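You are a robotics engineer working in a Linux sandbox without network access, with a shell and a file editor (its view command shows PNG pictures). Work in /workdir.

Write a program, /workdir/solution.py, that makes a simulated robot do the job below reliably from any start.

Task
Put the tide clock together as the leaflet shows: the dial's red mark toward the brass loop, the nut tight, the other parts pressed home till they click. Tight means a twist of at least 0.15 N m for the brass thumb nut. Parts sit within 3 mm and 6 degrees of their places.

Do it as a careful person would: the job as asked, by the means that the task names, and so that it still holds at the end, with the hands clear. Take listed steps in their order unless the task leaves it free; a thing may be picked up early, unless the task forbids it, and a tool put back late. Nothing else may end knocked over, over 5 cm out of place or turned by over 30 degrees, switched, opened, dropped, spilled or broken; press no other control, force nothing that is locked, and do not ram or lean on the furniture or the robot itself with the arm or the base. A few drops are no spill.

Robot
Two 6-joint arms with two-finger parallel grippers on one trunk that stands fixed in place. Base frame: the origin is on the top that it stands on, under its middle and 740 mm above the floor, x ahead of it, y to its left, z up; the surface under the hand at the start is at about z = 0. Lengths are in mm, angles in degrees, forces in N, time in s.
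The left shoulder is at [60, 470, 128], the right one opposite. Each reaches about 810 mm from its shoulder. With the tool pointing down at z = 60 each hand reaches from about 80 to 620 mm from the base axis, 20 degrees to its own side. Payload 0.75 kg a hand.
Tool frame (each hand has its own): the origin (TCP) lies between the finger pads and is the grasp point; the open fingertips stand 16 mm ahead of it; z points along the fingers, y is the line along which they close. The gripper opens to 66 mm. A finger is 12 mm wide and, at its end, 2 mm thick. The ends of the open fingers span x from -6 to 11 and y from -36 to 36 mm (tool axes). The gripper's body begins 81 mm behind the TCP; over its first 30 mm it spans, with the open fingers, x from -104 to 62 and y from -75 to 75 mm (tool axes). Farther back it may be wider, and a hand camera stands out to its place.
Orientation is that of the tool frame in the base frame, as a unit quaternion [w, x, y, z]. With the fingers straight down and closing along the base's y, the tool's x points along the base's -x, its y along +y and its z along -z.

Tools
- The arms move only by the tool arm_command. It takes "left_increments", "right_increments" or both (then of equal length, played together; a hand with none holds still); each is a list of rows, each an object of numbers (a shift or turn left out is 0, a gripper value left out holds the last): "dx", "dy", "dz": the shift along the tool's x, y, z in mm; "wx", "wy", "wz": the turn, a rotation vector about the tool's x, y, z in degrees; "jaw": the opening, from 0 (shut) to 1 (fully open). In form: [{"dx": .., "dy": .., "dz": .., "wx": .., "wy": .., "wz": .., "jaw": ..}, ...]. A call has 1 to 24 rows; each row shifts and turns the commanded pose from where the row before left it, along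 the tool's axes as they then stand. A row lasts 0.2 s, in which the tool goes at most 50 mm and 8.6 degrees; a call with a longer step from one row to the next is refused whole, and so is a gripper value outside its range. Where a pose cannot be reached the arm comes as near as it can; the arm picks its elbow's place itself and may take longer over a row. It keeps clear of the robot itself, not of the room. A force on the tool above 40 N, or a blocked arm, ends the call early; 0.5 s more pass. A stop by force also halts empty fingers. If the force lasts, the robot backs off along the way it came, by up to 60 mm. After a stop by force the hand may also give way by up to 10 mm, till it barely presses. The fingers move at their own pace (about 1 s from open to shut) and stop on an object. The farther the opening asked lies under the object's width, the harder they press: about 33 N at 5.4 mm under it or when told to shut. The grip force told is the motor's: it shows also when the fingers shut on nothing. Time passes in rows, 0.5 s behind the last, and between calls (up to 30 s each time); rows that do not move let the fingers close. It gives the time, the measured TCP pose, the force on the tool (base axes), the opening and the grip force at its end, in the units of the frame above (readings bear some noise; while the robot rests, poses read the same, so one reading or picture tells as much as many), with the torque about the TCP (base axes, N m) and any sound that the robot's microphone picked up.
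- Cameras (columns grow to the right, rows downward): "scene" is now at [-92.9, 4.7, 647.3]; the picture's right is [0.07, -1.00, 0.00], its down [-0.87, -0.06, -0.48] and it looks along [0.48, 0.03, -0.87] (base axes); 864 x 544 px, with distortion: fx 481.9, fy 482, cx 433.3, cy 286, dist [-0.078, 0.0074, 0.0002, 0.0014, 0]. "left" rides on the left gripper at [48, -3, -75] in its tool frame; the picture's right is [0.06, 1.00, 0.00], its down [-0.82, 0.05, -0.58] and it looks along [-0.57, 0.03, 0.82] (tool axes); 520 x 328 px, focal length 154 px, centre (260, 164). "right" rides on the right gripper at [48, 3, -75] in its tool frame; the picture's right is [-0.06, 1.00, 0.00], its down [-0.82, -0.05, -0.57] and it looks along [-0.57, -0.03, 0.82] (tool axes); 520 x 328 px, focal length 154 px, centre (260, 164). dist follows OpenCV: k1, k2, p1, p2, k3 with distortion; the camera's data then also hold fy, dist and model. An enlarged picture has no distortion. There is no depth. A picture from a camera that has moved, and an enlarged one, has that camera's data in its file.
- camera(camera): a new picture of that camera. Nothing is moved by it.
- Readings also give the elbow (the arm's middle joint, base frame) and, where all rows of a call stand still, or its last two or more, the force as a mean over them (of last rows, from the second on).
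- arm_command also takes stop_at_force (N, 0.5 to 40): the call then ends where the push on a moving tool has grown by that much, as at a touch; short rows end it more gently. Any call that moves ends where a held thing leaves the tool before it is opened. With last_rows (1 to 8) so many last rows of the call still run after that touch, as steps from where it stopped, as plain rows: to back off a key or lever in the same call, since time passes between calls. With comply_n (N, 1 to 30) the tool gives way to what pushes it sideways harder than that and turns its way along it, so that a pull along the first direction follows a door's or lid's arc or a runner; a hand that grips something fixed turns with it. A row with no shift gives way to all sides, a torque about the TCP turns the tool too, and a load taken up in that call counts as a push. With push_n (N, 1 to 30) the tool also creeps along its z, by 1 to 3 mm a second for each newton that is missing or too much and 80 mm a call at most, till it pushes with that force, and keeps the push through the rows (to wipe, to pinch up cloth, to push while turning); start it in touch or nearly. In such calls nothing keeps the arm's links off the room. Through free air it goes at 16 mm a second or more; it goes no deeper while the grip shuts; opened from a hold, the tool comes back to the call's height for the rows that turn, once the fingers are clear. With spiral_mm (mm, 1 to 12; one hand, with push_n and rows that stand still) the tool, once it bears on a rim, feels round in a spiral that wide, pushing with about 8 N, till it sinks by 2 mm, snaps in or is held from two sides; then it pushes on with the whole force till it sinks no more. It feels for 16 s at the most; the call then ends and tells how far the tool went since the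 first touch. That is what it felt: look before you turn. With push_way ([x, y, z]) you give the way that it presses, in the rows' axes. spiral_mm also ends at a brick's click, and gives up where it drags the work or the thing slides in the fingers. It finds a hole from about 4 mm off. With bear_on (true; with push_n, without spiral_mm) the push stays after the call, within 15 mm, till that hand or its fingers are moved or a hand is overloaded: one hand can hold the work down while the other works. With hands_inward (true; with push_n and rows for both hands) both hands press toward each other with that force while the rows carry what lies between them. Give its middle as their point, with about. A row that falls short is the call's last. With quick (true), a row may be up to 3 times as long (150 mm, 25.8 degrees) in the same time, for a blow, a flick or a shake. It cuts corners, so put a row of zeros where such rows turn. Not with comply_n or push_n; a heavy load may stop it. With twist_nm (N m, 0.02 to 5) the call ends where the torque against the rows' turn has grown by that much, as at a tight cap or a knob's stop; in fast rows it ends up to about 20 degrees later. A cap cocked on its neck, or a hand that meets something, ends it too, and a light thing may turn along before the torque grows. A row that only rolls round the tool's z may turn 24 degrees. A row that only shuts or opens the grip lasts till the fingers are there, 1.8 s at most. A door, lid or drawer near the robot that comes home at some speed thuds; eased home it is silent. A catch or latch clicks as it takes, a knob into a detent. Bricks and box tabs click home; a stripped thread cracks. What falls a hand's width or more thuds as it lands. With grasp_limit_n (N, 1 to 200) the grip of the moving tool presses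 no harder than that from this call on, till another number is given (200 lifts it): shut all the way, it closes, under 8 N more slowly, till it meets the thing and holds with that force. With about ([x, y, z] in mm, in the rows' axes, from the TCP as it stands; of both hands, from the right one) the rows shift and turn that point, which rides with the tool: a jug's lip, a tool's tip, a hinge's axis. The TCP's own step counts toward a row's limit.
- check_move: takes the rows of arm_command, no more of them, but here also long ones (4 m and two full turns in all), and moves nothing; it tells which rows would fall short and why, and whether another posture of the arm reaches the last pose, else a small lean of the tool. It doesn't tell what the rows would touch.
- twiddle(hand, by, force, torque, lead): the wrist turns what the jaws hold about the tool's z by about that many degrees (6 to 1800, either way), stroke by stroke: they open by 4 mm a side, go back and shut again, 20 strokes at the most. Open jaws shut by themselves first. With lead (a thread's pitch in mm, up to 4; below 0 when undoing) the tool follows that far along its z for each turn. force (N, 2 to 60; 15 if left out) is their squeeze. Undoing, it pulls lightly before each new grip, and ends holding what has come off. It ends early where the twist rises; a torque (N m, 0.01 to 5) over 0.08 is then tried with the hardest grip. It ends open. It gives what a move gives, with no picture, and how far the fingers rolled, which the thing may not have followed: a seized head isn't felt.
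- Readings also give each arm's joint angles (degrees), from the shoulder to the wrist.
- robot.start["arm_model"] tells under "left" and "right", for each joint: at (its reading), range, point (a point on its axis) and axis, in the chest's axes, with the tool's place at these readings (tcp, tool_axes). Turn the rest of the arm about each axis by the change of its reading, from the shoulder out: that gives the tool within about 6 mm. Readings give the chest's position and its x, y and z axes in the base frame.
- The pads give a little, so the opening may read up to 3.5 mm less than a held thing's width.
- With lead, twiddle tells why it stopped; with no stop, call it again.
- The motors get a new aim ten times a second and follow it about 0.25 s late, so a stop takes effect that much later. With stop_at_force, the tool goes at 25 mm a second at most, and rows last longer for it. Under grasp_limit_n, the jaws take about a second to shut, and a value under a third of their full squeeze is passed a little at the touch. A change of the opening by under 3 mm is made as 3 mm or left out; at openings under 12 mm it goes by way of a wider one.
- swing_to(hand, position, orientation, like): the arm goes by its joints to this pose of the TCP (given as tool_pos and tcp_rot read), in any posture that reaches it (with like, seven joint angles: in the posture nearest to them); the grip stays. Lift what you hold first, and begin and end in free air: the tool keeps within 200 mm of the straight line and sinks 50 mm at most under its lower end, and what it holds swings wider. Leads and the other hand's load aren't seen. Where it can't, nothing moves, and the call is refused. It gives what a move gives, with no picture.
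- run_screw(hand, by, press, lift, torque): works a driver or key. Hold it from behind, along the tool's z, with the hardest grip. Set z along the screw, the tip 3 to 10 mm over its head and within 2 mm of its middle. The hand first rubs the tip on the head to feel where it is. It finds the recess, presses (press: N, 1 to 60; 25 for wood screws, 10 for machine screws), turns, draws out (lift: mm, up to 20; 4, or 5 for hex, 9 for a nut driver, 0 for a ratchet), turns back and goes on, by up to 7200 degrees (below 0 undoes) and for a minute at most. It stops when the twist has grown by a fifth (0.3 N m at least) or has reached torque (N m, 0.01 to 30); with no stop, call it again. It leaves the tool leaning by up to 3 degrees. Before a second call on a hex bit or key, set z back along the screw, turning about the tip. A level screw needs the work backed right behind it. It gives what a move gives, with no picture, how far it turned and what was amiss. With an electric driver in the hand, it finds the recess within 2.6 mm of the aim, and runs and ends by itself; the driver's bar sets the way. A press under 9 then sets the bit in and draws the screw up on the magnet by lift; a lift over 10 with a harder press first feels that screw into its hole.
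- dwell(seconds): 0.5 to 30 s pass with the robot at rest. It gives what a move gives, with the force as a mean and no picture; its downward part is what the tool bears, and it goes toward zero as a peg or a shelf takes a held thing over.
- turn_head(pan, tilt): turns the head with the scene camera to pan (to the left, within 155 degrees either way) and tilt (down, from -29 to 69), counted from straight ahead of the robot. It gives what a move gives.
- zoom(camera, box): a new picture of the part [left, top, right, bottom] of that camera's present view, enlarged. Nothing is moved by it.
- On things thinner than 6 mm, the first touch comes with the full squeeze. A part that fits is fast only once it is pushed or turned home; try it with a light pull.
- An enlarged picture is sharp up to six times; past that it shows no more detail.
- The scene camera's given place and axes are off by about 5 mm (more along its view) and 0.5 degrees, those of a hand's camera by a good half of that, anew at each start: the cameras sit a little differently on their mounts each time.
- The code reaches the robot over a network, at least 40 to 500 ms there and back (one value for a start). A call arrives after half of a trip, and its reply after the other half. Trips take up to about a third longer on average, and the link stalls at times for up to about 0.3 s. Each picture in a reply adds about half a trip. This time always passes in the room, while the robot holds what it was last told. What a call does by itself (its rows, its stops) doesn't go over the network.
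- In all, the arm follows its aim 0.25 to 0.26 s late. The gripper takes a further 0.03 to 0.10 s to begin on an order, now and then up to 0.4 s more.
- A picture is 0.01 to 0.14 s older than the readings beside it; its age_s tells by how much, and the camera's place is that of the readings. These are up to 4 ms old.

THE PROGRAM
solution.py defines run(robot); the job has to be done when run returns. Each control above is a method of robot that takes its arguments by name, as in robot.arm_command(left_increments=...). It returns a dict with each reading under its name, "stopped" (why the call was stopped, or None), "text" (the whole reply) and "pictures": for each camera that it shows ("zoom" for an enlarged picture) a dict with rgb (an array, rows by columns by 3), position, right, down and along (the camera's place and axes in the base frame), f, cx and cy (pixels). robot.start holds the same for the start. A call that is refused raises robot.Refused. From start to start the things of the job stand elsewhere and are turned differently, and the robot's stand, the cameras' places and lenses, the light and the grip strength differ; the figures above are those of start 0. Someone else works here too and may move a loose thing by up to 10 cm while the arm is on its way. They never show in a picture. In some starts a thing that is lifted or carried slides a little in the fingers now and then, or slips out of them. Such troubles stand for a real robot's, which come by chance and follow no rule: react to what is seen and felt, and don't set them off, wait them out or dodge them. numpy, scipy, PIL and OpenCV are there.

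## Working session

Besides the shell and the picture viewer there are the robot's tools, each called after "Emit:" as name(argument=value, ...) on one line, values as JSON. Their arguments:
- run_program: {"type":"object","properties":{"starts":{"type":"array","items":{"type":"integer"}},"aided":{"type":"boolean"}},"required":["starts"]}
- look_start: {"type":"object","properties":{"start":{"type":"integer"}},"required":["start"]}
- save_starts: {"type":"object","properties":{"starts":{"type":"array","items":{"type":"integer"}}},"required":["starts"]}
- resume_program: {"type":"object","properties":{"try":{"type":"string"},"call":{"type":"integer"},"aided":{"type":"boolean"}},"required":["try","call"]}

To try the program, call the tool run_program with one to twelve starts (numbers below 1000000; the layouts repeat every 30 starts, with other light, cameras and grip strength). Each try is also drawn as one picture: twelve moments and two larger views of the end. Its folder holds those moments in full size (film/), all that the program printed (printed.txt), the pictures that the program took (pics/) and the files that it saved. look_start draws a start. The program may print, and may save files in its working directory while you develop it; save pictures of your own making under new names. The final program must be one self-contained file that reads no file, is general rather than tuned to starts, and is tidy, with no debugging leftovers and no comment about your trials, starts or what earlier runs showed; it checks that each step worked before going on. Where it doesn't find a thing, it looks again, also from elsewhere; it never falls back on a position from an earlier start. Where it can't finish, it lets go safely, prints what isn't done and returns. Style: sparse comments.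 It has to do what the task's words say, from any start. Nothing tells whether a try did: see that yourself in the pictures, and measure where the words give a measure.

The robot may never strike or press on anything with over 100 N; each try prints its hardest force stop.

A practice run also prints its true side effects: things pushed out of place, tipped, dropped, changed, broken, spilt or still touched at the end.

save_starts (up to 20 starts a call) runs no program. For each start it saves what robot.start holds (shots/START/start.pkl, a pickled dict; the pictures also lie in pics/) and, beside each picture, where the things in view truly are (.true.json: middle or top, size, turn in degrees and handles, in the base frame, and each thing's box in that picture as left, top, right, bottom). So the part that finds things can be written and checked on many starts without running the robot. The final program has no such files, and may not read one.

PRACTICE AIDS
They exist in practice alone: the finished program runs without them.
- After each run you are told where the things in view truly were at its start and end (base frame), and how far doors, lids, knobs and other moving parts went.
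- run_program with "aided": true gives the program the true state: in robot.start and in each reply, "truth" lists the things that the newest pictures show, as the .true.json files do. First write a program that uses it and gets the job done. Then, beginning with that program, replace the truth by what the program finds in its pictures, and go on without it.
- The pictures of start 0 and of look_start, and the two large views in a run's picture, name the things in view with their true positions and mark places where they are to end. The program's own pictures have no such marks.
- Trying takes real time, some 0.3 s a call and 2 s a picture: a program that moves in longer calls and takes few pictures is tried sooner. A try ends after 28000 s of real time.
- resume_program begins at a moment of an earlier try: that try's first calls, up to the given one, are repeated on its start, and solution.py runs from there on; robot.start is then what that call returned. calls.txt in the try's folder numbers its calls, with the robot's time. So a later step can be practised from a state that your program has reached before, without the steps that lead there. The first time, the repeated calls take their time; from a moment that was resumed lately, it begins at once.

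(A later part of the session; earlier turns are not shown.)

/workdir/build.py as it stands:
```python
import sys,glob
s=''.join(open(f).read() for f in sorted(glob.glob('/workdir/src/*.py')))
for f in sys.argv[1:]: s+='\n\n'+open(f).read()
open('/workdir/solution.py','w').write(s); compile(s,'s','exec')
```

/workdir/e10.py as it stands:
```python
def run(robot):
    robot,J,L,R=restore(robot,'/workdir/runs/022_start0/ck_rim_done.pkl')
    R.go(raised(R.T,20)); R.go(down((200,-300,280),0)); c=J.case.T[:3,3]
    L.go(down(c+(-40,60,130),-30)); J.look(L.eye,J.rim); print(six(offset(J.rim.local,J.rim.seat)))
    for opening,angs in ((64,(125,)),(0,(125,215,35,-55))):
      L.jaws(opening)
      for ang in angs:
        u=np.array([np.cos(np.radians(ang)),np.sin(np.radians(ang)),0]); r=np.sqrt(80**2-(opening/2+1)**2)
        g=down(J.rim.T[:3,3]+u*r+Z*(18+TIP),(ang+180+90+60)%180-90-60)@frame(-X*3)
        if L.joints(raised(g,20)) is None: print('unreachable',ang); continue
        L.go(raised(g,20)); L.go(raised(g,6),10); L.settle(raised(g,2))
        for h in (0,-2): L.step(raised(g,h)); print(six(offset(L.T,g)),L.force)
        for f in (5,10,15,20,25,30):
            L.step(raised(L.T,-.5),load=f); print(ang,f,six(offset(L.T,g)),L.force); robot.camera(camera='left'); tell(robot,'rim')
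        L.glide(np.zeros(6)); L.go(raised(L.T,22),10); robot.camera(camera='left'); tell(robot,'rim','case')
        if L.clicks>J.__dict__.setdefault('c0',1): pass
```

```bash
cd /workdir; cut -c1-200 runs/023_start0/printed.txt
```

```text
  look 1 left rim sup 0.90 n 143 chi 9 [-0.6 1.3 0.2 | -0.2 -0.2 0.0] 
[-0.2 -0.1 1.2 | 0.2 -0.1 99.6]
[0.1 0.4 1.4 | 0.6 0.1 -0.1] [-0.3  1.1  1.5]
[0.2 0.4 0.2 | 0.5 0.3 0.1] [-1.9  3.2  4.8]
125 5 [0.3 0.3 0.0 | 0.6 0.3 0.1] [-0.8  0.2  7.8]
  TRUE blue clock rim [358.0, 69.0, 47.0] yaw -77.0 tilt 1 [36.0, 57.0]
125 10 [-0.1 0.5 -0.7 | 0.6 0.3 0.1] [-0.7  0.8 11.6]
  TRUE blue clock rim [358.0, 69.0, 47.0] yaw -77.0 tilt 1 [35.0, 58.0]
125 15 [-0.1 0.5 -0.8 | 0.6 0.3 0.1] [ 0.2 -0.3 17.2]
  TRUE blue clock rim [358.0, 69.0, 47.0] yaw -77.0 tilt 1 [35.0, 58.0]
125 20 [0.0 0.5 -0.8 | 0.6 0.3 0.1] [ 0.1  1.1 22.6]
  TRUE blue clock rim [358.0, 69.0, 47.0] yaw -77.0 tilt 1 [35.0, 58.0]
125 25 [0.0 0.4 -0.9 | 0.5 0.2 0.1] [ 0.9  1.1 28.6]
  TRUE blue clock rim [358.0, 69.0, 46.0] yaw -77.0 tilt 1 [36.0, 56.0]
125 30 [0.0 0.3 -1.0 | 0.5 0.2 0.1] [-0.8  2.5 31.9]
  TRUE blue clock rim [358.0, 69.0, 46.0] yaw -77.0 tilt 1 [36.0, 56.0]
  TRUE tide clock case [372.0, 66.0, 21.0] yaw -100.0 tilt 0 [0.0, 41.0]
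  TRUE blue clock rim [358.0, 69.0, 46.0] yaw -77.0 tilt 0 [37.0, 55.0]
[-0.1 0.7 0.0 | -0.3 -0.0 -0.1] [-0.3  0.8  1.7]
[0.4 0.1 -0.5 | -0.5 -0.1 -0.1] [-0.8  2.7  6.1]
125 5 [0.1 0.3 -0.9 | -0.5 -0.1 -0.2] [0.  0.1 7.1]
  TRUE blue clock rim [358.0, 69.0, 48.0] yaw -77.0 tilt 2 [35.0, 61.0]
125 10 [0.1 0.3 -1.0 | -0.5 -0.1 -0.2] [-0.4 -0.3 11.8]
  TRUE blue clock rim [358.0, 69.0, 48.0] yaw -77.0 tilt 2 [35.0, 60.0]
125 15 [0.2 0.3 -0.8 | -0.6 -0.2 -0.2] [-0.4 -0.6 19.2]
  TRUE blue clock rim [358.0, 69.0, 47.0] yaw -77.0 tilt 1 [35.0, 58.0]
125 20 [0.2 0.3 -0.8 | -0.6 -0.2 -0.2] [-0.4  1.7 21.2]
  TRUE blue clock rim [358.0, 69.0, 47.0] yaw -77.0 tilt 1 [35.0, 59.0]
125 25 [0.2 0.3 -0.8 | -0.6 -0.2 -0.2] [ 0.3 -1.  28.4]
  TRUE blue clock rim [358.0, 69.0, 47.0] yaw -77.0 tilt 1 [35.0, 58.0]
125 30 [0.2 0.3 -0.9 | -0.7 -0.0 -0.2] [ 1.1  0.1 30.8]
  TRUE blue clock rim [358.0, 69.0, 47.0] yaw -77.0 tilt 1 [35.0, 58.0]
  TRUE tide clock case [372.0, 66.0, 21.0] yaw -100.0 tilt 0 [0.0, 41.0]
  TRUE blue clock rim [357.0, 69.0, 46.0] yaw -77.0 tilt 0 [37.0, 55.0]
[0.0 0.6 0.0 | 0.2 0.1 -0.1] [-1.3  2.3  2.2]
[0.4 -1.1 -0.2 | -0.0 -0.1 -0.1] [-0.1 -0.1  2.8]
215 5 [0.3 -0.9 -0.7 | -0.1 0.0 -0.1] [-0.9  1.8  4.7]
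  TRUE blue clock rim [358.0, 69.0, 48.0] yaw -77.0 tilt 2 [35.0, 61.0]
215 10 [0.4 -0.6 -1.0 | 0.0 0.1 -0.1] [-0.5  0.8 11.8]
  TRUE blue clock rim [358.0, 69.0, 47.0] yaw -77.0 tilt 1 [35.0, 58.0]
215 15 [0.3 -0.6 -1.0 | -0.1 0.0 -0.1] [ 0.1 -1.4 17.5]
  TRUE blue clock rim [358.0, 69.0, 47.0] yaw -77.0 tilt 1 [35.0, 58.0]
215 20 [0.3 -0.6 -1.1 | 0.0 0.1 -0.1] [ 0.1  0.4 23.5]
  TRUE blue clock rim [358.0, 69.0, 47.0] yaw -77.0 tilt 1 [35.0, 58.0]
215 25 [0.3 -0.6 -1.1 | 0.0 0.1 0.0] [-1.7  2.1 28.2]
  TRUE blue clock rim [358.0, 69.0, 47.0] yaw -77.0 tilt 1 [35.0, 58.0]
215 30 [0.3 -0.6 -1.1 | 0.0 0.1 -0.1] [-1.9  4.3 31.6]
  TRUE blue clock rim [358.0, 69.0, 47.0] yaw -77.0 tilt 1 [35.0, 58.0]
  TRUE tide clock case [372.0, 66.0, 21.0] yaw -100.0 tilt 0 [0.0, 41.0]
  TRUE blue clock rim [357.0, 69.0, 46.0] yaw -77.0 tilt 0 [37.0, 55.0]
[-0.2 0.1 1.2 | 0.1 0.5 -0.2] [-0.3  0.4  0.4]
[0.0 0.2 0.2 | 0.2 0.6 -0.2] [-1.3  1.2  1.6]
35 5 [0.2 0.5 -0.4 | 0.5 0.6 -0.3] [-2.3  2.6  5.1]
  TRUE blue clock rim [357.0, 69.0, 48.0] yaw -77.0 tilt 2 [35.0, 61.0]
35 10 [0.2 0.5 -0.6 | 0.5 0.6 -0.4] [-1.2  1.6 11.1]
  TRUE blue clock rim [357.0, 69.0, 48.0] yaw -77.0 tilt 2 [35.0, 60.0]
35 15 [0.3 0.2 -0.8 | 0.5 0.8 -0.3] [-1.1  1.4 17.1]
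  TRUE blue clock rim [357.0, 69.0, 47.0] yaw -77.0 tilt 1 [35.0, 58.0]
35 20 [0.4 0.1 -0.8 | 1.0 1.3 -0.3] [-3.6  3.5 21.5]
  TRUE blue clock rim [357.0, 69.0, 47.0] yaw -77.0 tilt 1 [35.0, 58.0]
35 25 [0.5 0.1 -0.9 | 1.1 1.3 -0.4] [-3.3  4.4 26.6]
  TRUE blue clock rim [357.0, 69.0, 47.0] yaw -77.0 tilt 1 [35.0, 58.0]
35 30 [0.5 -0.0 -0.9 | 1.2 1.4 -0.6] [-3.7  3.7 32. ]
  TRUE blue clock rim [357.0, 69.0, 47.0] yaw -77.0 tilt 1 [35.0, 58.0]
  TRUE tide clock case [372.0, 66.0, 21.0] yaw -100.0 tilt 0 [0.0, 41.0]
  TRUE blue clock rim [357.0, 69.0, 46.0] yaw -76.0 tilt 0 [37.0, 55.0]
unreachable -55
```

```bash
cd /workdir && ls && wc -l src/*.py dbg.py h9.py e10.py build.py
```

```text
build.py
dbg.py
dev.py
devmore.py
devshapes.py
dim.pkl
dv.py
e1.py
e10.py
e2.py
e3.py
e4.py
e5.py
e6.py
e7.py
e8.py
e9.py
fits0.pkl
fits1.pkl
fits2.pkl
h9.py
kin.py
lib0.py
mont.py
obs9.pkl
pics
plot.py
runs
shots
solution.py
src
start0
t1.py
t2.py
t3.py
t4.py
t5.py
t6.py
t7.py
t8.py
tune.py
v
x.py
x2.py
x3.py
   69 src/a_geom.py
   97 src/b_shape.py
  124 src/c_parts.py
  152 src/d_view.py
   78 src/e_belief.py
  204 src/f_arm.py
   63 src/g_eye.py
   56 src/h_job.py
   47 dbg.py
   46 h9.py
   16 e10.py
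    4 build.py
  956 total
```

```bash
cd /workdir && cat src/a_geom.py src/b_shape.py src/c_parts.py
```

```text
"""Puts the tide clock together: cell, movement, dial, nut, hand, rim."""
import cv2
import numpy as np
from scipy.spatial.transform import Rotation

X, Y, Z = np.eye(3)


def rot(v):
    return cv2.Rodrigues(np.asarray(v, float))[0]


def rotvec(R):
    return Rotation.from_matrix(R).as_rotvec()


def frame(p=(0, 0, 0), R=None, yaw=0.0):
    T = np.eye(4)
    T[:3, :3] = rot(Z * np.radians(yaw)) if R is None else R
    T[:3, 3] = p
    return T


def inv(T):
    return frame(-T[:3, :3].T @ T[:3, 3], T[:3, :3].T)


def apply(T, P):
    return np.asarray(P, float) @ T[:3, :3].T + T[:3, 3]


def nudged(T, d):
    """T shifted by d[:3] and turned by d[3:] about its own origin, in base axes."""
    return frame(T[:3, 3] + d[:3], rot(d[3:]) @ T[:3, :3])


def offset(A, B):
    """The nudge that takes B to A."""
    return np.r_[A[:3, 3] - B[:3, 3], rotvec(A[:3, :3] @ B[:3, :3].T)]


def down(p, yaw):
    """The tool at p with its fingers straight down."""
    return frame(p, yaw=yaw) @ np.diag([-1.0, 1, -1, 1])


def raised(T, dz):
    return frame(T[:3, 3] + Z * dz, T[:3, :3])


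def yaw_of(T):
    return np.degrees(np.arctan2(T[1, 0] - T[0, 1], T[0, 0] + T[1, 1]))


def tilt_of(T):
    return np.degrees(np.arccos(np.clip(T[2, 2], -1, 1)))


def wrap(angle, period=360.0):
    return (angle + period / 2) % period - period / 2


def unit(v):
    return v / np.maximum(np.linalg.norm(v, axis=-1, keepdims=True), 1e-12)


def spread(xy, z, tilt, yaw):
    return np.r_[xy, xy, z, np.radians([tilt, tilt, yaw])]


# ---------------------------------------------------------------- edge models

# What the inner side of an edge looks like beside its outer side.
DARK, LIGHT, RED, BLUE, GOLD, WARM, ANY = range(7)


class Shape:
    """Edge samples and upright solids of a part, in the part's own frame."""

    def __init__(self):
        self.rows, self.rods, self.blocks, self.tubes = [], [], [], []
        self.table = None

    def add(self, P, along, out, n1, n2, kind, drawn):
        P = np.atleast_2d(P)
        cols = [np.broadcast_to(v, P.shape) for v in (P, along, out, n1, n2)]
        self.rows.append(np.hstack(cols + [np.tile([kind, drawn], (len(P), 1))]))
        self.table = None

    def line(self, a, b, out, kind, n, faces=None):
        a, b = np.array(a, float), np.array(b, float)
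        s = (np.arange(n)[:, None] + 1.0) / (n + 1)
        self.add(a + s * (b - a), unit(b - a), out, *(faces or (Z, Z)), kind, faces is None)

    def polygon(self, corners, z, kind, n):
        """A flat outline, counter-clockwise."""
        for a, b in zip(corners, corners[1:] + corners[:1]):
            self.line((*a, z), (*b, z), unit(np.array([b[1] - a[1], a[0] - b[0], 0.0])), kind, n)

    def circle(self, r, centre, kind, n, side=1, face=1, drawn=False, axis=Z):
        """A cylinder's rim: side -1 for a bore, face -1 for its lower end."""
        a = (np.arange(n)[:, None] + 0.5) * 2 * np.pi / n
        u = np.roll(axis, 1)
        radial = np.cos(a) * u + np.sin(a) * np.cross(axis, u)
        out = side * radial + (0 if drawn else face * axis)
        self.add(centre + r * radial, np.cross(axis, radial), out, face * axis, side * radial, kind, drawn)

    def rod(self, r, a, b, kind, n):
        self.rods.append((r, np.array(a, float), np.array(b, float), kind, n))

    def block(self, lo, hi, kind=None, n=(3, 3, 1)):
        lo, hi = np.minimum(lo, hi), np.maximum(lo, hi)
        self.blocks.append((lo, hi))
        if kind is None:
            return
        for i in range(3):
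            j, k = (i + 1) % 3, (i + 2) % 3
            for sj in (-1, 1):
                for sk in (-1, 1):
                    a = lo.astype(float)
                    a[j], a[k] = (hi if sj > 0 else lo)[j], (hi if sk > 0 else lo)[k]
                    b = a.copy()
                    b[i] = hi[i]
                    faces = sj * np.eye(3)[j], sk * np.eye(3)[k]
                    self.line(a, b, faces[0] + faces[1], kind, n[i], faces)

    def tube(self, r_in, r_out, z0, z1):
        self.tubes.append((r_in, r_out, z0, z1))

    def hides(self, P, eye, margin=0.0):
        ray = eye - P
        ray[:, 2] = np.maximum(ray[:, 2], 1e-3)
        hidden = np.zeros(len(P), bool)

        def crossing(z0, z1):
            h = np.linspace(z0, z1, 2 + int((z1 - z0) / 1.5))[:, None] - P[:, 2]
            return P[:, :2] + (h / ray[:, 2])[..., None] * ray[:, :2], h > 0.5

        for lo, hi in self.blocks:
            xy, above = crossing(lo[2], hi[2])
            hidden |= (above & ((xy > lo[:2] - margin) & (xy < hi[:2] + margin)).all(-1)).any(0)
        for r_in, r_out, z0, z1 in self.tubes:
            xy, above = crossing(z0, z1)
            r = np.linalg.norm(xy, axis=-1)
            hidden |= (above & (r > r_in - margin - (r_in == 0)) & (r < r_out + margin)).any(0)
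        return hidden

    def samples(self, eye):
        """Points, tangents, outward directions, kinds, and which of them show from eye."""
        if self.table is None:
            self.table = np.vstack(self.rows)
        rows = [self.table]
        for r, a, b, kind, n in self.rods:
            axis = unit(b - a)
            to_eye = eye - a - axis * ((eye - a) @ axis)
            c = min(r / np.linalg.norm(to_eye), 1.0)
            for side in (-1, 1):
                out = c * unit(to_eye) + side * np.sqrt(1 - c * c) * np.cross(axis, unit(to_eye))
                P = a + (np.arange(n)[:, None] + 1.0) / (n + 1) * (b - a) + r * out
                rows.append(np.hstack([P, np.tile(np.r_[axis, out, to_eye, to_eye, kind, 1], (n, 1))]))
        t = np.vstack(rows)
        P, sight = t[:, :3], eye - t[:, :3]
        f1, f2 = (t[:, 9:12] * sight).sum(1) > 0, (t[:, 12:15] * sight).sum(1) > 0
        shows = np.where(t[:, 16] > 0, f1, f1 != f2) & ~self.hides(P, eye, -0.25)
        return P, t[:, 3:6], t[:, 6:9], t[:, 15].astype(int), shows



# ---------------------------------------------------------------- the kit
# Each frame lies under the part's axis, the cell's on it. The loop, the red mark and the
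# hand's tip lie toward +y, the cell's gold end toward +x.

SIDES = (-1, 1)


def case_shape(bare=True):
    s = Shape()
    s.tube(74.4, 85, 0, 36)
    s.tube(74.4, 79, 36, 41)
    s.circle(85, Z * 36, WARM, 90)
    s.circle(85, Z * 4, WARM, 90, face=-1)
    for r, side, n in ((15.8, 1, 28), (8.9, -1, 16)):
        s.circle(r, np.array([0, 99, 32.8]), GOLD, n, side)
        s.circle(r, np.array([0, 99, 28.2]), GOLD, n, side, -1)
    if not bare:
        return s
    s.circle(74.4, Z * 41, LIGHT, 90, side=-1, drawn=True)
    s.block((-26, 43, 11.4), (26, 58, 12.6))
    for a in SIDES:
        for b in SIDES:
            s.block((a * 27.7, b * 16.2, 11.4), (a * 30.9, b * 30.9, 17.6), DARK, (1, 5, 1))
            s.block((a * 16.2, b * 27.7, 11.4), (a * 30.9, b * 30.9, 17.6), DARK, (5, 1, 1))
            s.block((a * 15.1, 50.5 + b * 7.5, 11.4), (a * 20.9, 50.5 + b * 10.3, 17.2), DARK, (2, 1, 1))
        s.block((a * 26.3, 43.5, 11.4), (a * 29.3, 57.5, 23))
        s.polygon([(a * 38 + u * 6.1, 47.5 + v * 6.1) for u, v in ((-1, -1), (1, -1), (1, 1), (-1, 1))], 11.4, BLUE, 4)
        for z, face in ((12.6, Z), (11.4, -Z)):
            s.line((-14, 50.5 + a * 7.5, z), (14, 50.5 + a * 7.5, z), a * Y + face, DARK, 8, (face, a * Y))
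    return s


def cell_shape():
    s, axis = Shape(), np.zeros(3)
    s.block((-25, -5, -5), (23.6, 5, 5))
    s.rod(6.8, axis - X * 25, axis + X * 8.9, BLUE, 16)
    s.rod(6.8, axis + X * 8.9, axis + X * 23.6, GOLD, 7)
    s.circle(6.8, axis - X * 25, BLUE, 24, face=-1, axis=X)
    s.circle(6.8, axis + X * 23.6, GOLD, 24, axis=X)
    a = np.linspace(0, 2 * np.pi, 24, endpoint=False)[:, None]
    radial = np.cos(a) * Y + np.sin(a) * Z
    s.add(axis + X * 8.9 + 6.8 * radial, np.cross(X, radial), X, radial, radial, BLUE, True)
    return s


def movement_shape():
    s = Shape()
    s.block((-26.75, -26.75, 0.2), (26.75, 26.75, 16.9), DARK, (16, 16, 4))
    s.tube(0, 3.9, 17, 37.3)
    s.tube(0, 2, 37.3, 46)
    s.rod(3.9, Z * 17, Z * 37.3, GOLD, 8)
    s.circle(3.9, Z * 17, GOLD, 14, face=-1)
    s.circle(3.9, Z * 37.3, GOLD, 14)
    s.rod(2, Z * 39, Z * 45.6, ANY, 3)
    return s


def dial_shape():
    s = Shape()
    s.tube(0, 73, 0, 3.2)
    s.tube(0, 11.8, 3.2, 12)
    s.circle(70.8, Z * 3.2, DARK, 72, drawn=True)
    s.circle(69.7, Z * 3.2, DARK, 72, side=-1, drawn=True)
    s.polygon([(-11.65, 45.1), (11.65, 45.1), (0, 69.7)], 3.2, RED, 10)
    s.circle(11.8, Z * 12, GOLD, 32)
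    s.circle(11.8, Z * 3.2, GOLD, 32, face=-1)
    s.rod(11.8, Z * 3.2, Z * 12, GOLD, 2)
    s.circle(4.35, Z * 12, ANY, 16, side=-1, drawn=True)
    return s


def nut_shape():
    s = Shape()
    s.tube(0, 13.5, 0, 7.5)
    s.circle(13.5, Z * 7.5, ANY, 72)
    s.circle(13.5, Z * 0, ANY, 72, face=-1)
    s.rod(13.5, Z * 0, Z * 8, ANY, 2)
    s.circle(4.3, Z * 8, ANY, 28, side=-1, drawn=True)
    return s


def hand_shape():
    s = Shape()
    s.tube(0, 7.4, 0, 11.4)
    s.circle(7.4, Z * 11.4, RED, 28)
    s.circle(7.4, Z * 0, RED, 28, face=-1)
    s.rod(7.4, Z * 0, Z * 11.4, RED, 3)
    for a in SIDES:
        s.line((a * 4.1, 8, 1.3), (a * 1.4, 58.2, 1.3), a * X, RED, 22)
        s.line((a * 3.5, -8, 1.3), (a * 5.2, -20, 1.3), a * X, RED, 6)
    s.line((-5.2, -20, 1.3), (5.2, -20, 1.3), -Y, RED, 6)
    s.line((-0.6, 58.2, 1.3), (0.6, 58.2, 1.3), Y, RED, 2)
    return s


def rim_shape():
    s = Shape()
    s.tube(76, 84, 7, 15)
    s.circle(86, Z * 16, BLUE, 90)
    s.circle(85.85, Z * 0, BLUE, 90, face=-1)
    s.circle(75.9, Z * 18, BLUE, 90, side=-1)
    s.circle(73.9, Z * 5.8, BLUE, 90, side=-1, face=-1)
    return s


def finger_shape(opening):
    """The outline of both fingers as the hand's camera sees it, in the tool frame."""
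    s = Shape()
    for a in SIDES:
        tip, inner, back, top, heel = ((x, a * (opening / 2 + y), z) for x, y, z in (
            (8.28, 2.1, 15.84), (8.28, 0, 15.84), (-1.57, 0, 15.74), (14.44, 15.7, -15), (-12, 2.7, -15)))
        for p, q, out, n in ((tip, top, X + Z, 14), (tip, inner, X + Z, 2),
                             (inner, back, Z - a * Y, 10), (back, heel, -X - a * Y, 14)):
            s.line(p, q, out, DARK, n, (-Z, Z))
    return s


def finger_hulls(opening):
    lower = [(9.5, -0.7, 16.5), (9.5, 3, 16.5), (-3, -0.7, 16.5), (15.5, 17, -14), (-14, 2, -15),
             (-26, 5, -50), (20, 32, -40), (-26, 32, -50)]
    upper = [(23, 2, -25), (23, 32, -25), (23, 2, -62), (23, 32, -62), (-20, 4, -50), (-20, 32, -50)]
    return [(np.array(P) + Y * opening / 2) * (1, a, 1) for a in SIDES for P in (lower, upper)]
```

```bash
cd /workdir && cat src/d_view.py src/e_belief.py
```

```text
# ---------------------------------------------------------------- pictures

CHANNELS = np.array([[-1 / 3, -1 / 3, -1 / 3], [1 / 3, 1 / 3, 1 / 3], [1, -0.5, -0.5],
                     [-1, 0, 1], [0.3, 0.7, -1], [1, 0, -1]], np.float32)


def camera_pose(pic):
    R = np.array([pic["right"], pic["down"], pic["along"]], float).T
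    return frame(pic["position"], Rotation.from_matrix(R).as_matrix())


class View:
    """A picture, with the best known pose of its camera and what stands in the way."""

    def __init__(self, pic, T=None):
        self.rgb = np.asarray(pic["rgb"], np.float32)
        self.h, self.w = self.rgb.shape[:2]
        self.f = np.array([pic["f"], pic.get("fy", pic["f"])])
        self.centre = np.array([pic["cx"], pic["cy"]]) - 0.5
        self.dist = pic.get("dist")
        self.T = camera_pose(pic) if T is None else T
        self.mask = np.zeros((self.h, self.w), np.uint8)
        self.smooth = cv2.GaussianBlur(self.rgb, (0, 0), 0.7)

    def project(self, P):
        C = apply(inv(self.T), P)
        xy = C[..., :2] / np.maximum(C[..., 2:], 1e-3)
        if self.dist is not None:
            k1, k2, p1, p2 = self.dist[:4]
            x, y = np.clip(xy[..., 0], -2, 2), np.clip(xy[..., 1], -2, 2)
            r2 = x * x + y * y
            g = 1 + k1 * r2 + k2 * r2 * r2
            xy = np.stack([x * g + 2 * p1 * x * y + p2 * (r2 + 2 * x * x),
                           y * g + 2 * p2 * x * y + p1 * (r2 + 2 * y * y)], -1)
        return xy * self.f + self.centre

    def scale(self, p):
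        """Pixels per mm at p."""
        return self.f[0] / max(apply(inv(self.T), p)[2], 20.0)

    def free(self, uv, border=3):
        u, v = np.round(uv).astype(int).T
        inside = (u >= border) & (u < self.w - border) & (v >= border) & (v < self.h - border)
        return inside & (self.mask[v.clip(0, self.h - 1), u.clip(0, self.w - 1)] == 0)

    def blank(self, P):
        """Leaves out the convex hull of the points P."""
        uv = self.project(P).clip(-20000, 20000)
        cv2.fillConvexPoly(self.mask, cv2.convexHull(np.round(uv).astype(np.int32)), 1)

    def outline(self, shape, T, others=()):
        """The visible samples of a shape at T: base points, pixels, outward normals, kinds."""
        eye = self.T[:3, 3]
        P, along, out, kind, shows = shape.samples(apply(inv(T), eye))
        P, along, out = apply(T, P), along @ T[:3, :3].T, out @ T[:3, :3].T
        for other, To in others:
            shows &= ~other.hides(apply(inv(To), P), apply(inv(To), eye), 1.0)
        uv = self.project(P)
        normal = unit(self.project(P + 0.1 * along) - uv)[:, ::-1] * [1, -1]
        normal *= np.where(((self.project(P + 0.1 * out) - uv) * normal).sum(1) < 0, -1, 1)[:, None]
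        keep = np.flatnonzero(shows & self.free(uv))
        return P[keep], uv[keep], normal[keep], kind[keep], keep

    def edges(self, uv, normal, kind, radius):
        """For each sample, the distance along its normal to the best edge, and that edge's worth."""
        s = np.arange(-np.ceil(radius) - 3, np.ceil(radius) + 3.1, 0.5)
        line = uv[:, None] + s[None, :, None] * normal[:, None]
        tangent = (normal[:, ::-1] * [1, -1])[:, None]
        rgb = sum(cv2.remap(self.smooth, (line + k * tangent).astype(np.float32), None,
                            cv2.INTER_LINEAR, borderMode=cv2.BORDER_REPLICATE) for k in (-1.5, 0, 1.5)) / 3
        lg = np.log(rgb + 14)
        step = lg[:, :-6] - lg[:, 6:]
        signed = np.einsum("nsc,nc->ns", step, CHANNELS[np.minimum(kind, WARM)])
        strength = np.where((kind == ANY)[:, None], 0.7 * np.linalg.norm(step, axis=2), signed)
        slope = np.linalg.norm(rgb[:, 2:-4] - rgb[:, 4:-2], axis=2)
        s = s[3:-3]
        mid = slope[:, 1:-1]
        peak = (mid >= slope[:, :-2]) & (mid > slope[:, 2:])
        worth = np.tanh(np.maximum(strength[:, 1:-1] - 0.04, 0) / 0.3) * peak
        i = np.argmax(worth * np.exp(-0.7 * (s[1:-1] / radius) ** 2), axis=1)
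        n = np.arange(len(uv))
        a, b, c = slope[n, i], slope[n, i + 1], slope[n, i + 2]
        fine = np.clip(0.5 * (a - c) / np.minimum(a - 2 * b + c, -1e-6), -0.5, 0.5)
        return s[i + 1] + 0.5 * fine, worth[n, i]

    def jacobian(self, P, normal, origin):
        """Pixels along the normals for a nudge of the points P about origin."""
        uv = self.project(P)
        g = np.stack([((self.project(P + 0.05 * e) - uv) * normal).sum(1) / 0.05 for e in np.eye(3)], 1)
        return np.hstack([g, np.cross(P - origin, g)])


class Fit:
    """What pictures say about a pose: rows @ (nudge of T) = values, each with unit noise."""

    def __init__(self, T, rows=np.zeros((0, 6)), values=np.zeros(0), support=0.0, count=0):
        self.T, self.rows, self.values, self.support, self.count = T, rows, values, support, count


def search(view, shape, T, reach, yaws=(0.0,), others=()):
    """Slides the outline over the picture; gives the best level shift and turn of T, and its score."""
    px = view.scale(T[:3, 3])
    k = min(1.0, 0.9 / px, 45 / (reach * px))
    small = cv2.resize(view.rgb, None, fx=k, fy=k, interpolation=cv2.INTER_AREA)
    lg = np.log(cv2.GaussianBlur(small, (0, 0), 0.9) + 14)
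    n = int(np.ceil(reach * px * k))
    gx, gy = (np.pad(cv2.Sobel(lg, cv2.CV_32F, *d) * 0.4, ((n, n + 1), (n, n + 1), (0, 0))) for d in ((1, 0), (0, 1)))
    best = (-1.0, T)
    for yaw in yaws:
        Ty = nudged(T, np.r_[0, 0, 0, 0, 0, np.radians(yaw)])
        _, uv, normal, kind, _ = view.outline(shape, Ty, others)
        if len(uv) < 8:
            continue
        pick = np.unique(np.linspace(0, len(uv) - 1, 160).astype(int))
        total = np.zeros((2 * n + 1, 2 * n + 1), np.float32)
        for (u, v), (nu, nv), kd in zip(np.round((uv[pick] + 0.5) * k - 0.5).astype(int),
                                        normal[pick].astype(np.float32), kind[pick]):
            box = np.s_[v:v + 2 * n + 1, u:u + 2 * n + 1]
            g = -nu * gx[box] - nv * gy[box]
            total += np.tanh((0.5 * np.sqrt((g * g).sum(2)) if kd == ANY else g @ CHANNELS[kd]) / 0.3)
        v, u = np.unravel_index(np.argmax(total), total.shape)
        if total[v, u] / len(pick) > best[0]:
            middle = apply(Ty, np.zeros(3))
            aim = view.project(middle) + (np.array([u, v]) - n) / k
            for _ in range(3):
                here = view.project(middle)
                J = np.stack([view.project(middle + e) - here for e in (X, Y)], 1)
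                middle[:2] += np.linalg.solve(J, aim - here)
            best = (total[v, u] / len(pick), frame(middle, Ty[:3, :3]))
    return best[1], best[0]


def fit(view, shape, T, prior, cov, others=(), radii=(3.0, 1.8, 1.0, 0.6)):
    """Draws a shape onto the edges in the view, starting at T; cov says how well prior is known."""
    stiff = np.linalg.inv(cov + np.diag(spread(0.01, 0.01, 0.01, 0.01) ** 2))
    for radius in radii:
        P, uv, normal, kind, _ = view.outline(shape, T, others)
        if len(P) < 8:
            return Fit(T)
        px = view.scale(T[:3, 3])
        r, noise = max(radius * px, 2.0), np.hypot(0.35, 0.07 * px)
        d, worth = view.edges(uv, normal, kind, r)
        J, d = view.jacobian(P, normal, T[:3, 3]) / noise, d / noise
        step = np.zeros(6)
        for width in (0.6, 0.45, 0.3, 0.3):
            w = min(0.5, 40 / len(d)) * worth / (1 + ((d - J @ step) / max(width * r / noise, 1.5)) ** 2) ** 2
            step = np.linalg.solve(J.T @ (w[:, None] * J) + stiff, J.T @ (w * d) + stiff @ offset(prior, T))
        T = nudged(T, step)
    left = d - J @ step
    Q, rows = np.linalg.qr(np.sqrt(w)[:, None] * J)
    return Fit(T, rows, Q.T @ (np.sqrt(w) * left), np.mean((np.abs(left) < 3) & (worth > 0.15)), len(d))


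# ---------------------------------------------------------------- what is where

def about(p, origin):
    """Turns a nudge about p into the same nudge about origin."""
    M = np.eye(6)
    M[:3, 3:] = np.cross(np.eye(3), origin - p).T
    return M


class Belief:
    """One Kalman filter for the arms' errors, the cameras' places and the parts' poses."""

    def __init__(self):
        self.P, self.members = np.zeros((0, 0)), []

    def enrol(self, member, n):
        self.members.append(member)
        self.P = np.pad(self.P, (0, n))
        return slice(len(self.P) - n, len(self.P))

    def loosen(self, slot, sigma, keep=1.0):
        self.P[slot] *= keep
        self.P[:, slot] *= keep
        self.P[slot, slot] += np.diag(np.square(sigma))

    def between(self, body, camera):
        origin = body.T[:3, 3]
        return body.jacobian(origin) - camera.jacobian(origin)

    def doubt(self, body, camera):
        H = self.between(body, camera)
        return H @ self.P @ H.T

    def weigh(self, body, camera, found):
        A = found.rows
        H, y = A @ self.between(body, camera), found.values + A @ offset(found.T, body.T)
        S = H @ self.P @ H.T + np.eye(len(A)) + (A * spread(0.1, 0.2, 0.08, 0.08) ** 2) @ A.T
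        return H, y, np.linalg.inv(S)

    def surprise(self, body, camera, found):
        _, y, W = self.weigh(body, camera, found)
        return y @ W @ y

    def learn(self, body, camera, found):
        H, y, W = self.weigh(body, camera, found)
        gain = self.P @ H.T @ W
        self.P -= gain @ H @ self.P
        self.P = (self.P + self.P.T) / 2
        change = gain @ y
        for member in self.members:
            member.correct(change[member.slot])


class Body:
    """A part or a camera. It rides on its parent, if it has one."""

    def __init__(self, belief, T, sigma, parent=None):
        self.belief, self.slot = belief, belief.enrol(self, 6)
        self.put(T, sigma, parent)

    def put(self, local, sigma, parent=None):
        self.local, self.parent = local, parent
        self.belief.loosen(self.slot, sigma, keep=0.0)

    def correct(self, d):
        self.local = nudged(self.local, d)

    @property
    def T(self):
        return self.parent.T @ self.local if self.parent else self.local

    def jacobian(self, origin):
        J = self.parent.jacobian(origin) if self.parent else np.zeros((6, len(self.belief.P)))
        R = self.parent.T[:3, :3] if self.parent else np.eye(3)
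        J[:, self.slot] = about(self.T[:3, 3], origin) @ np.kron(np.eye(2), R)
        return J
```

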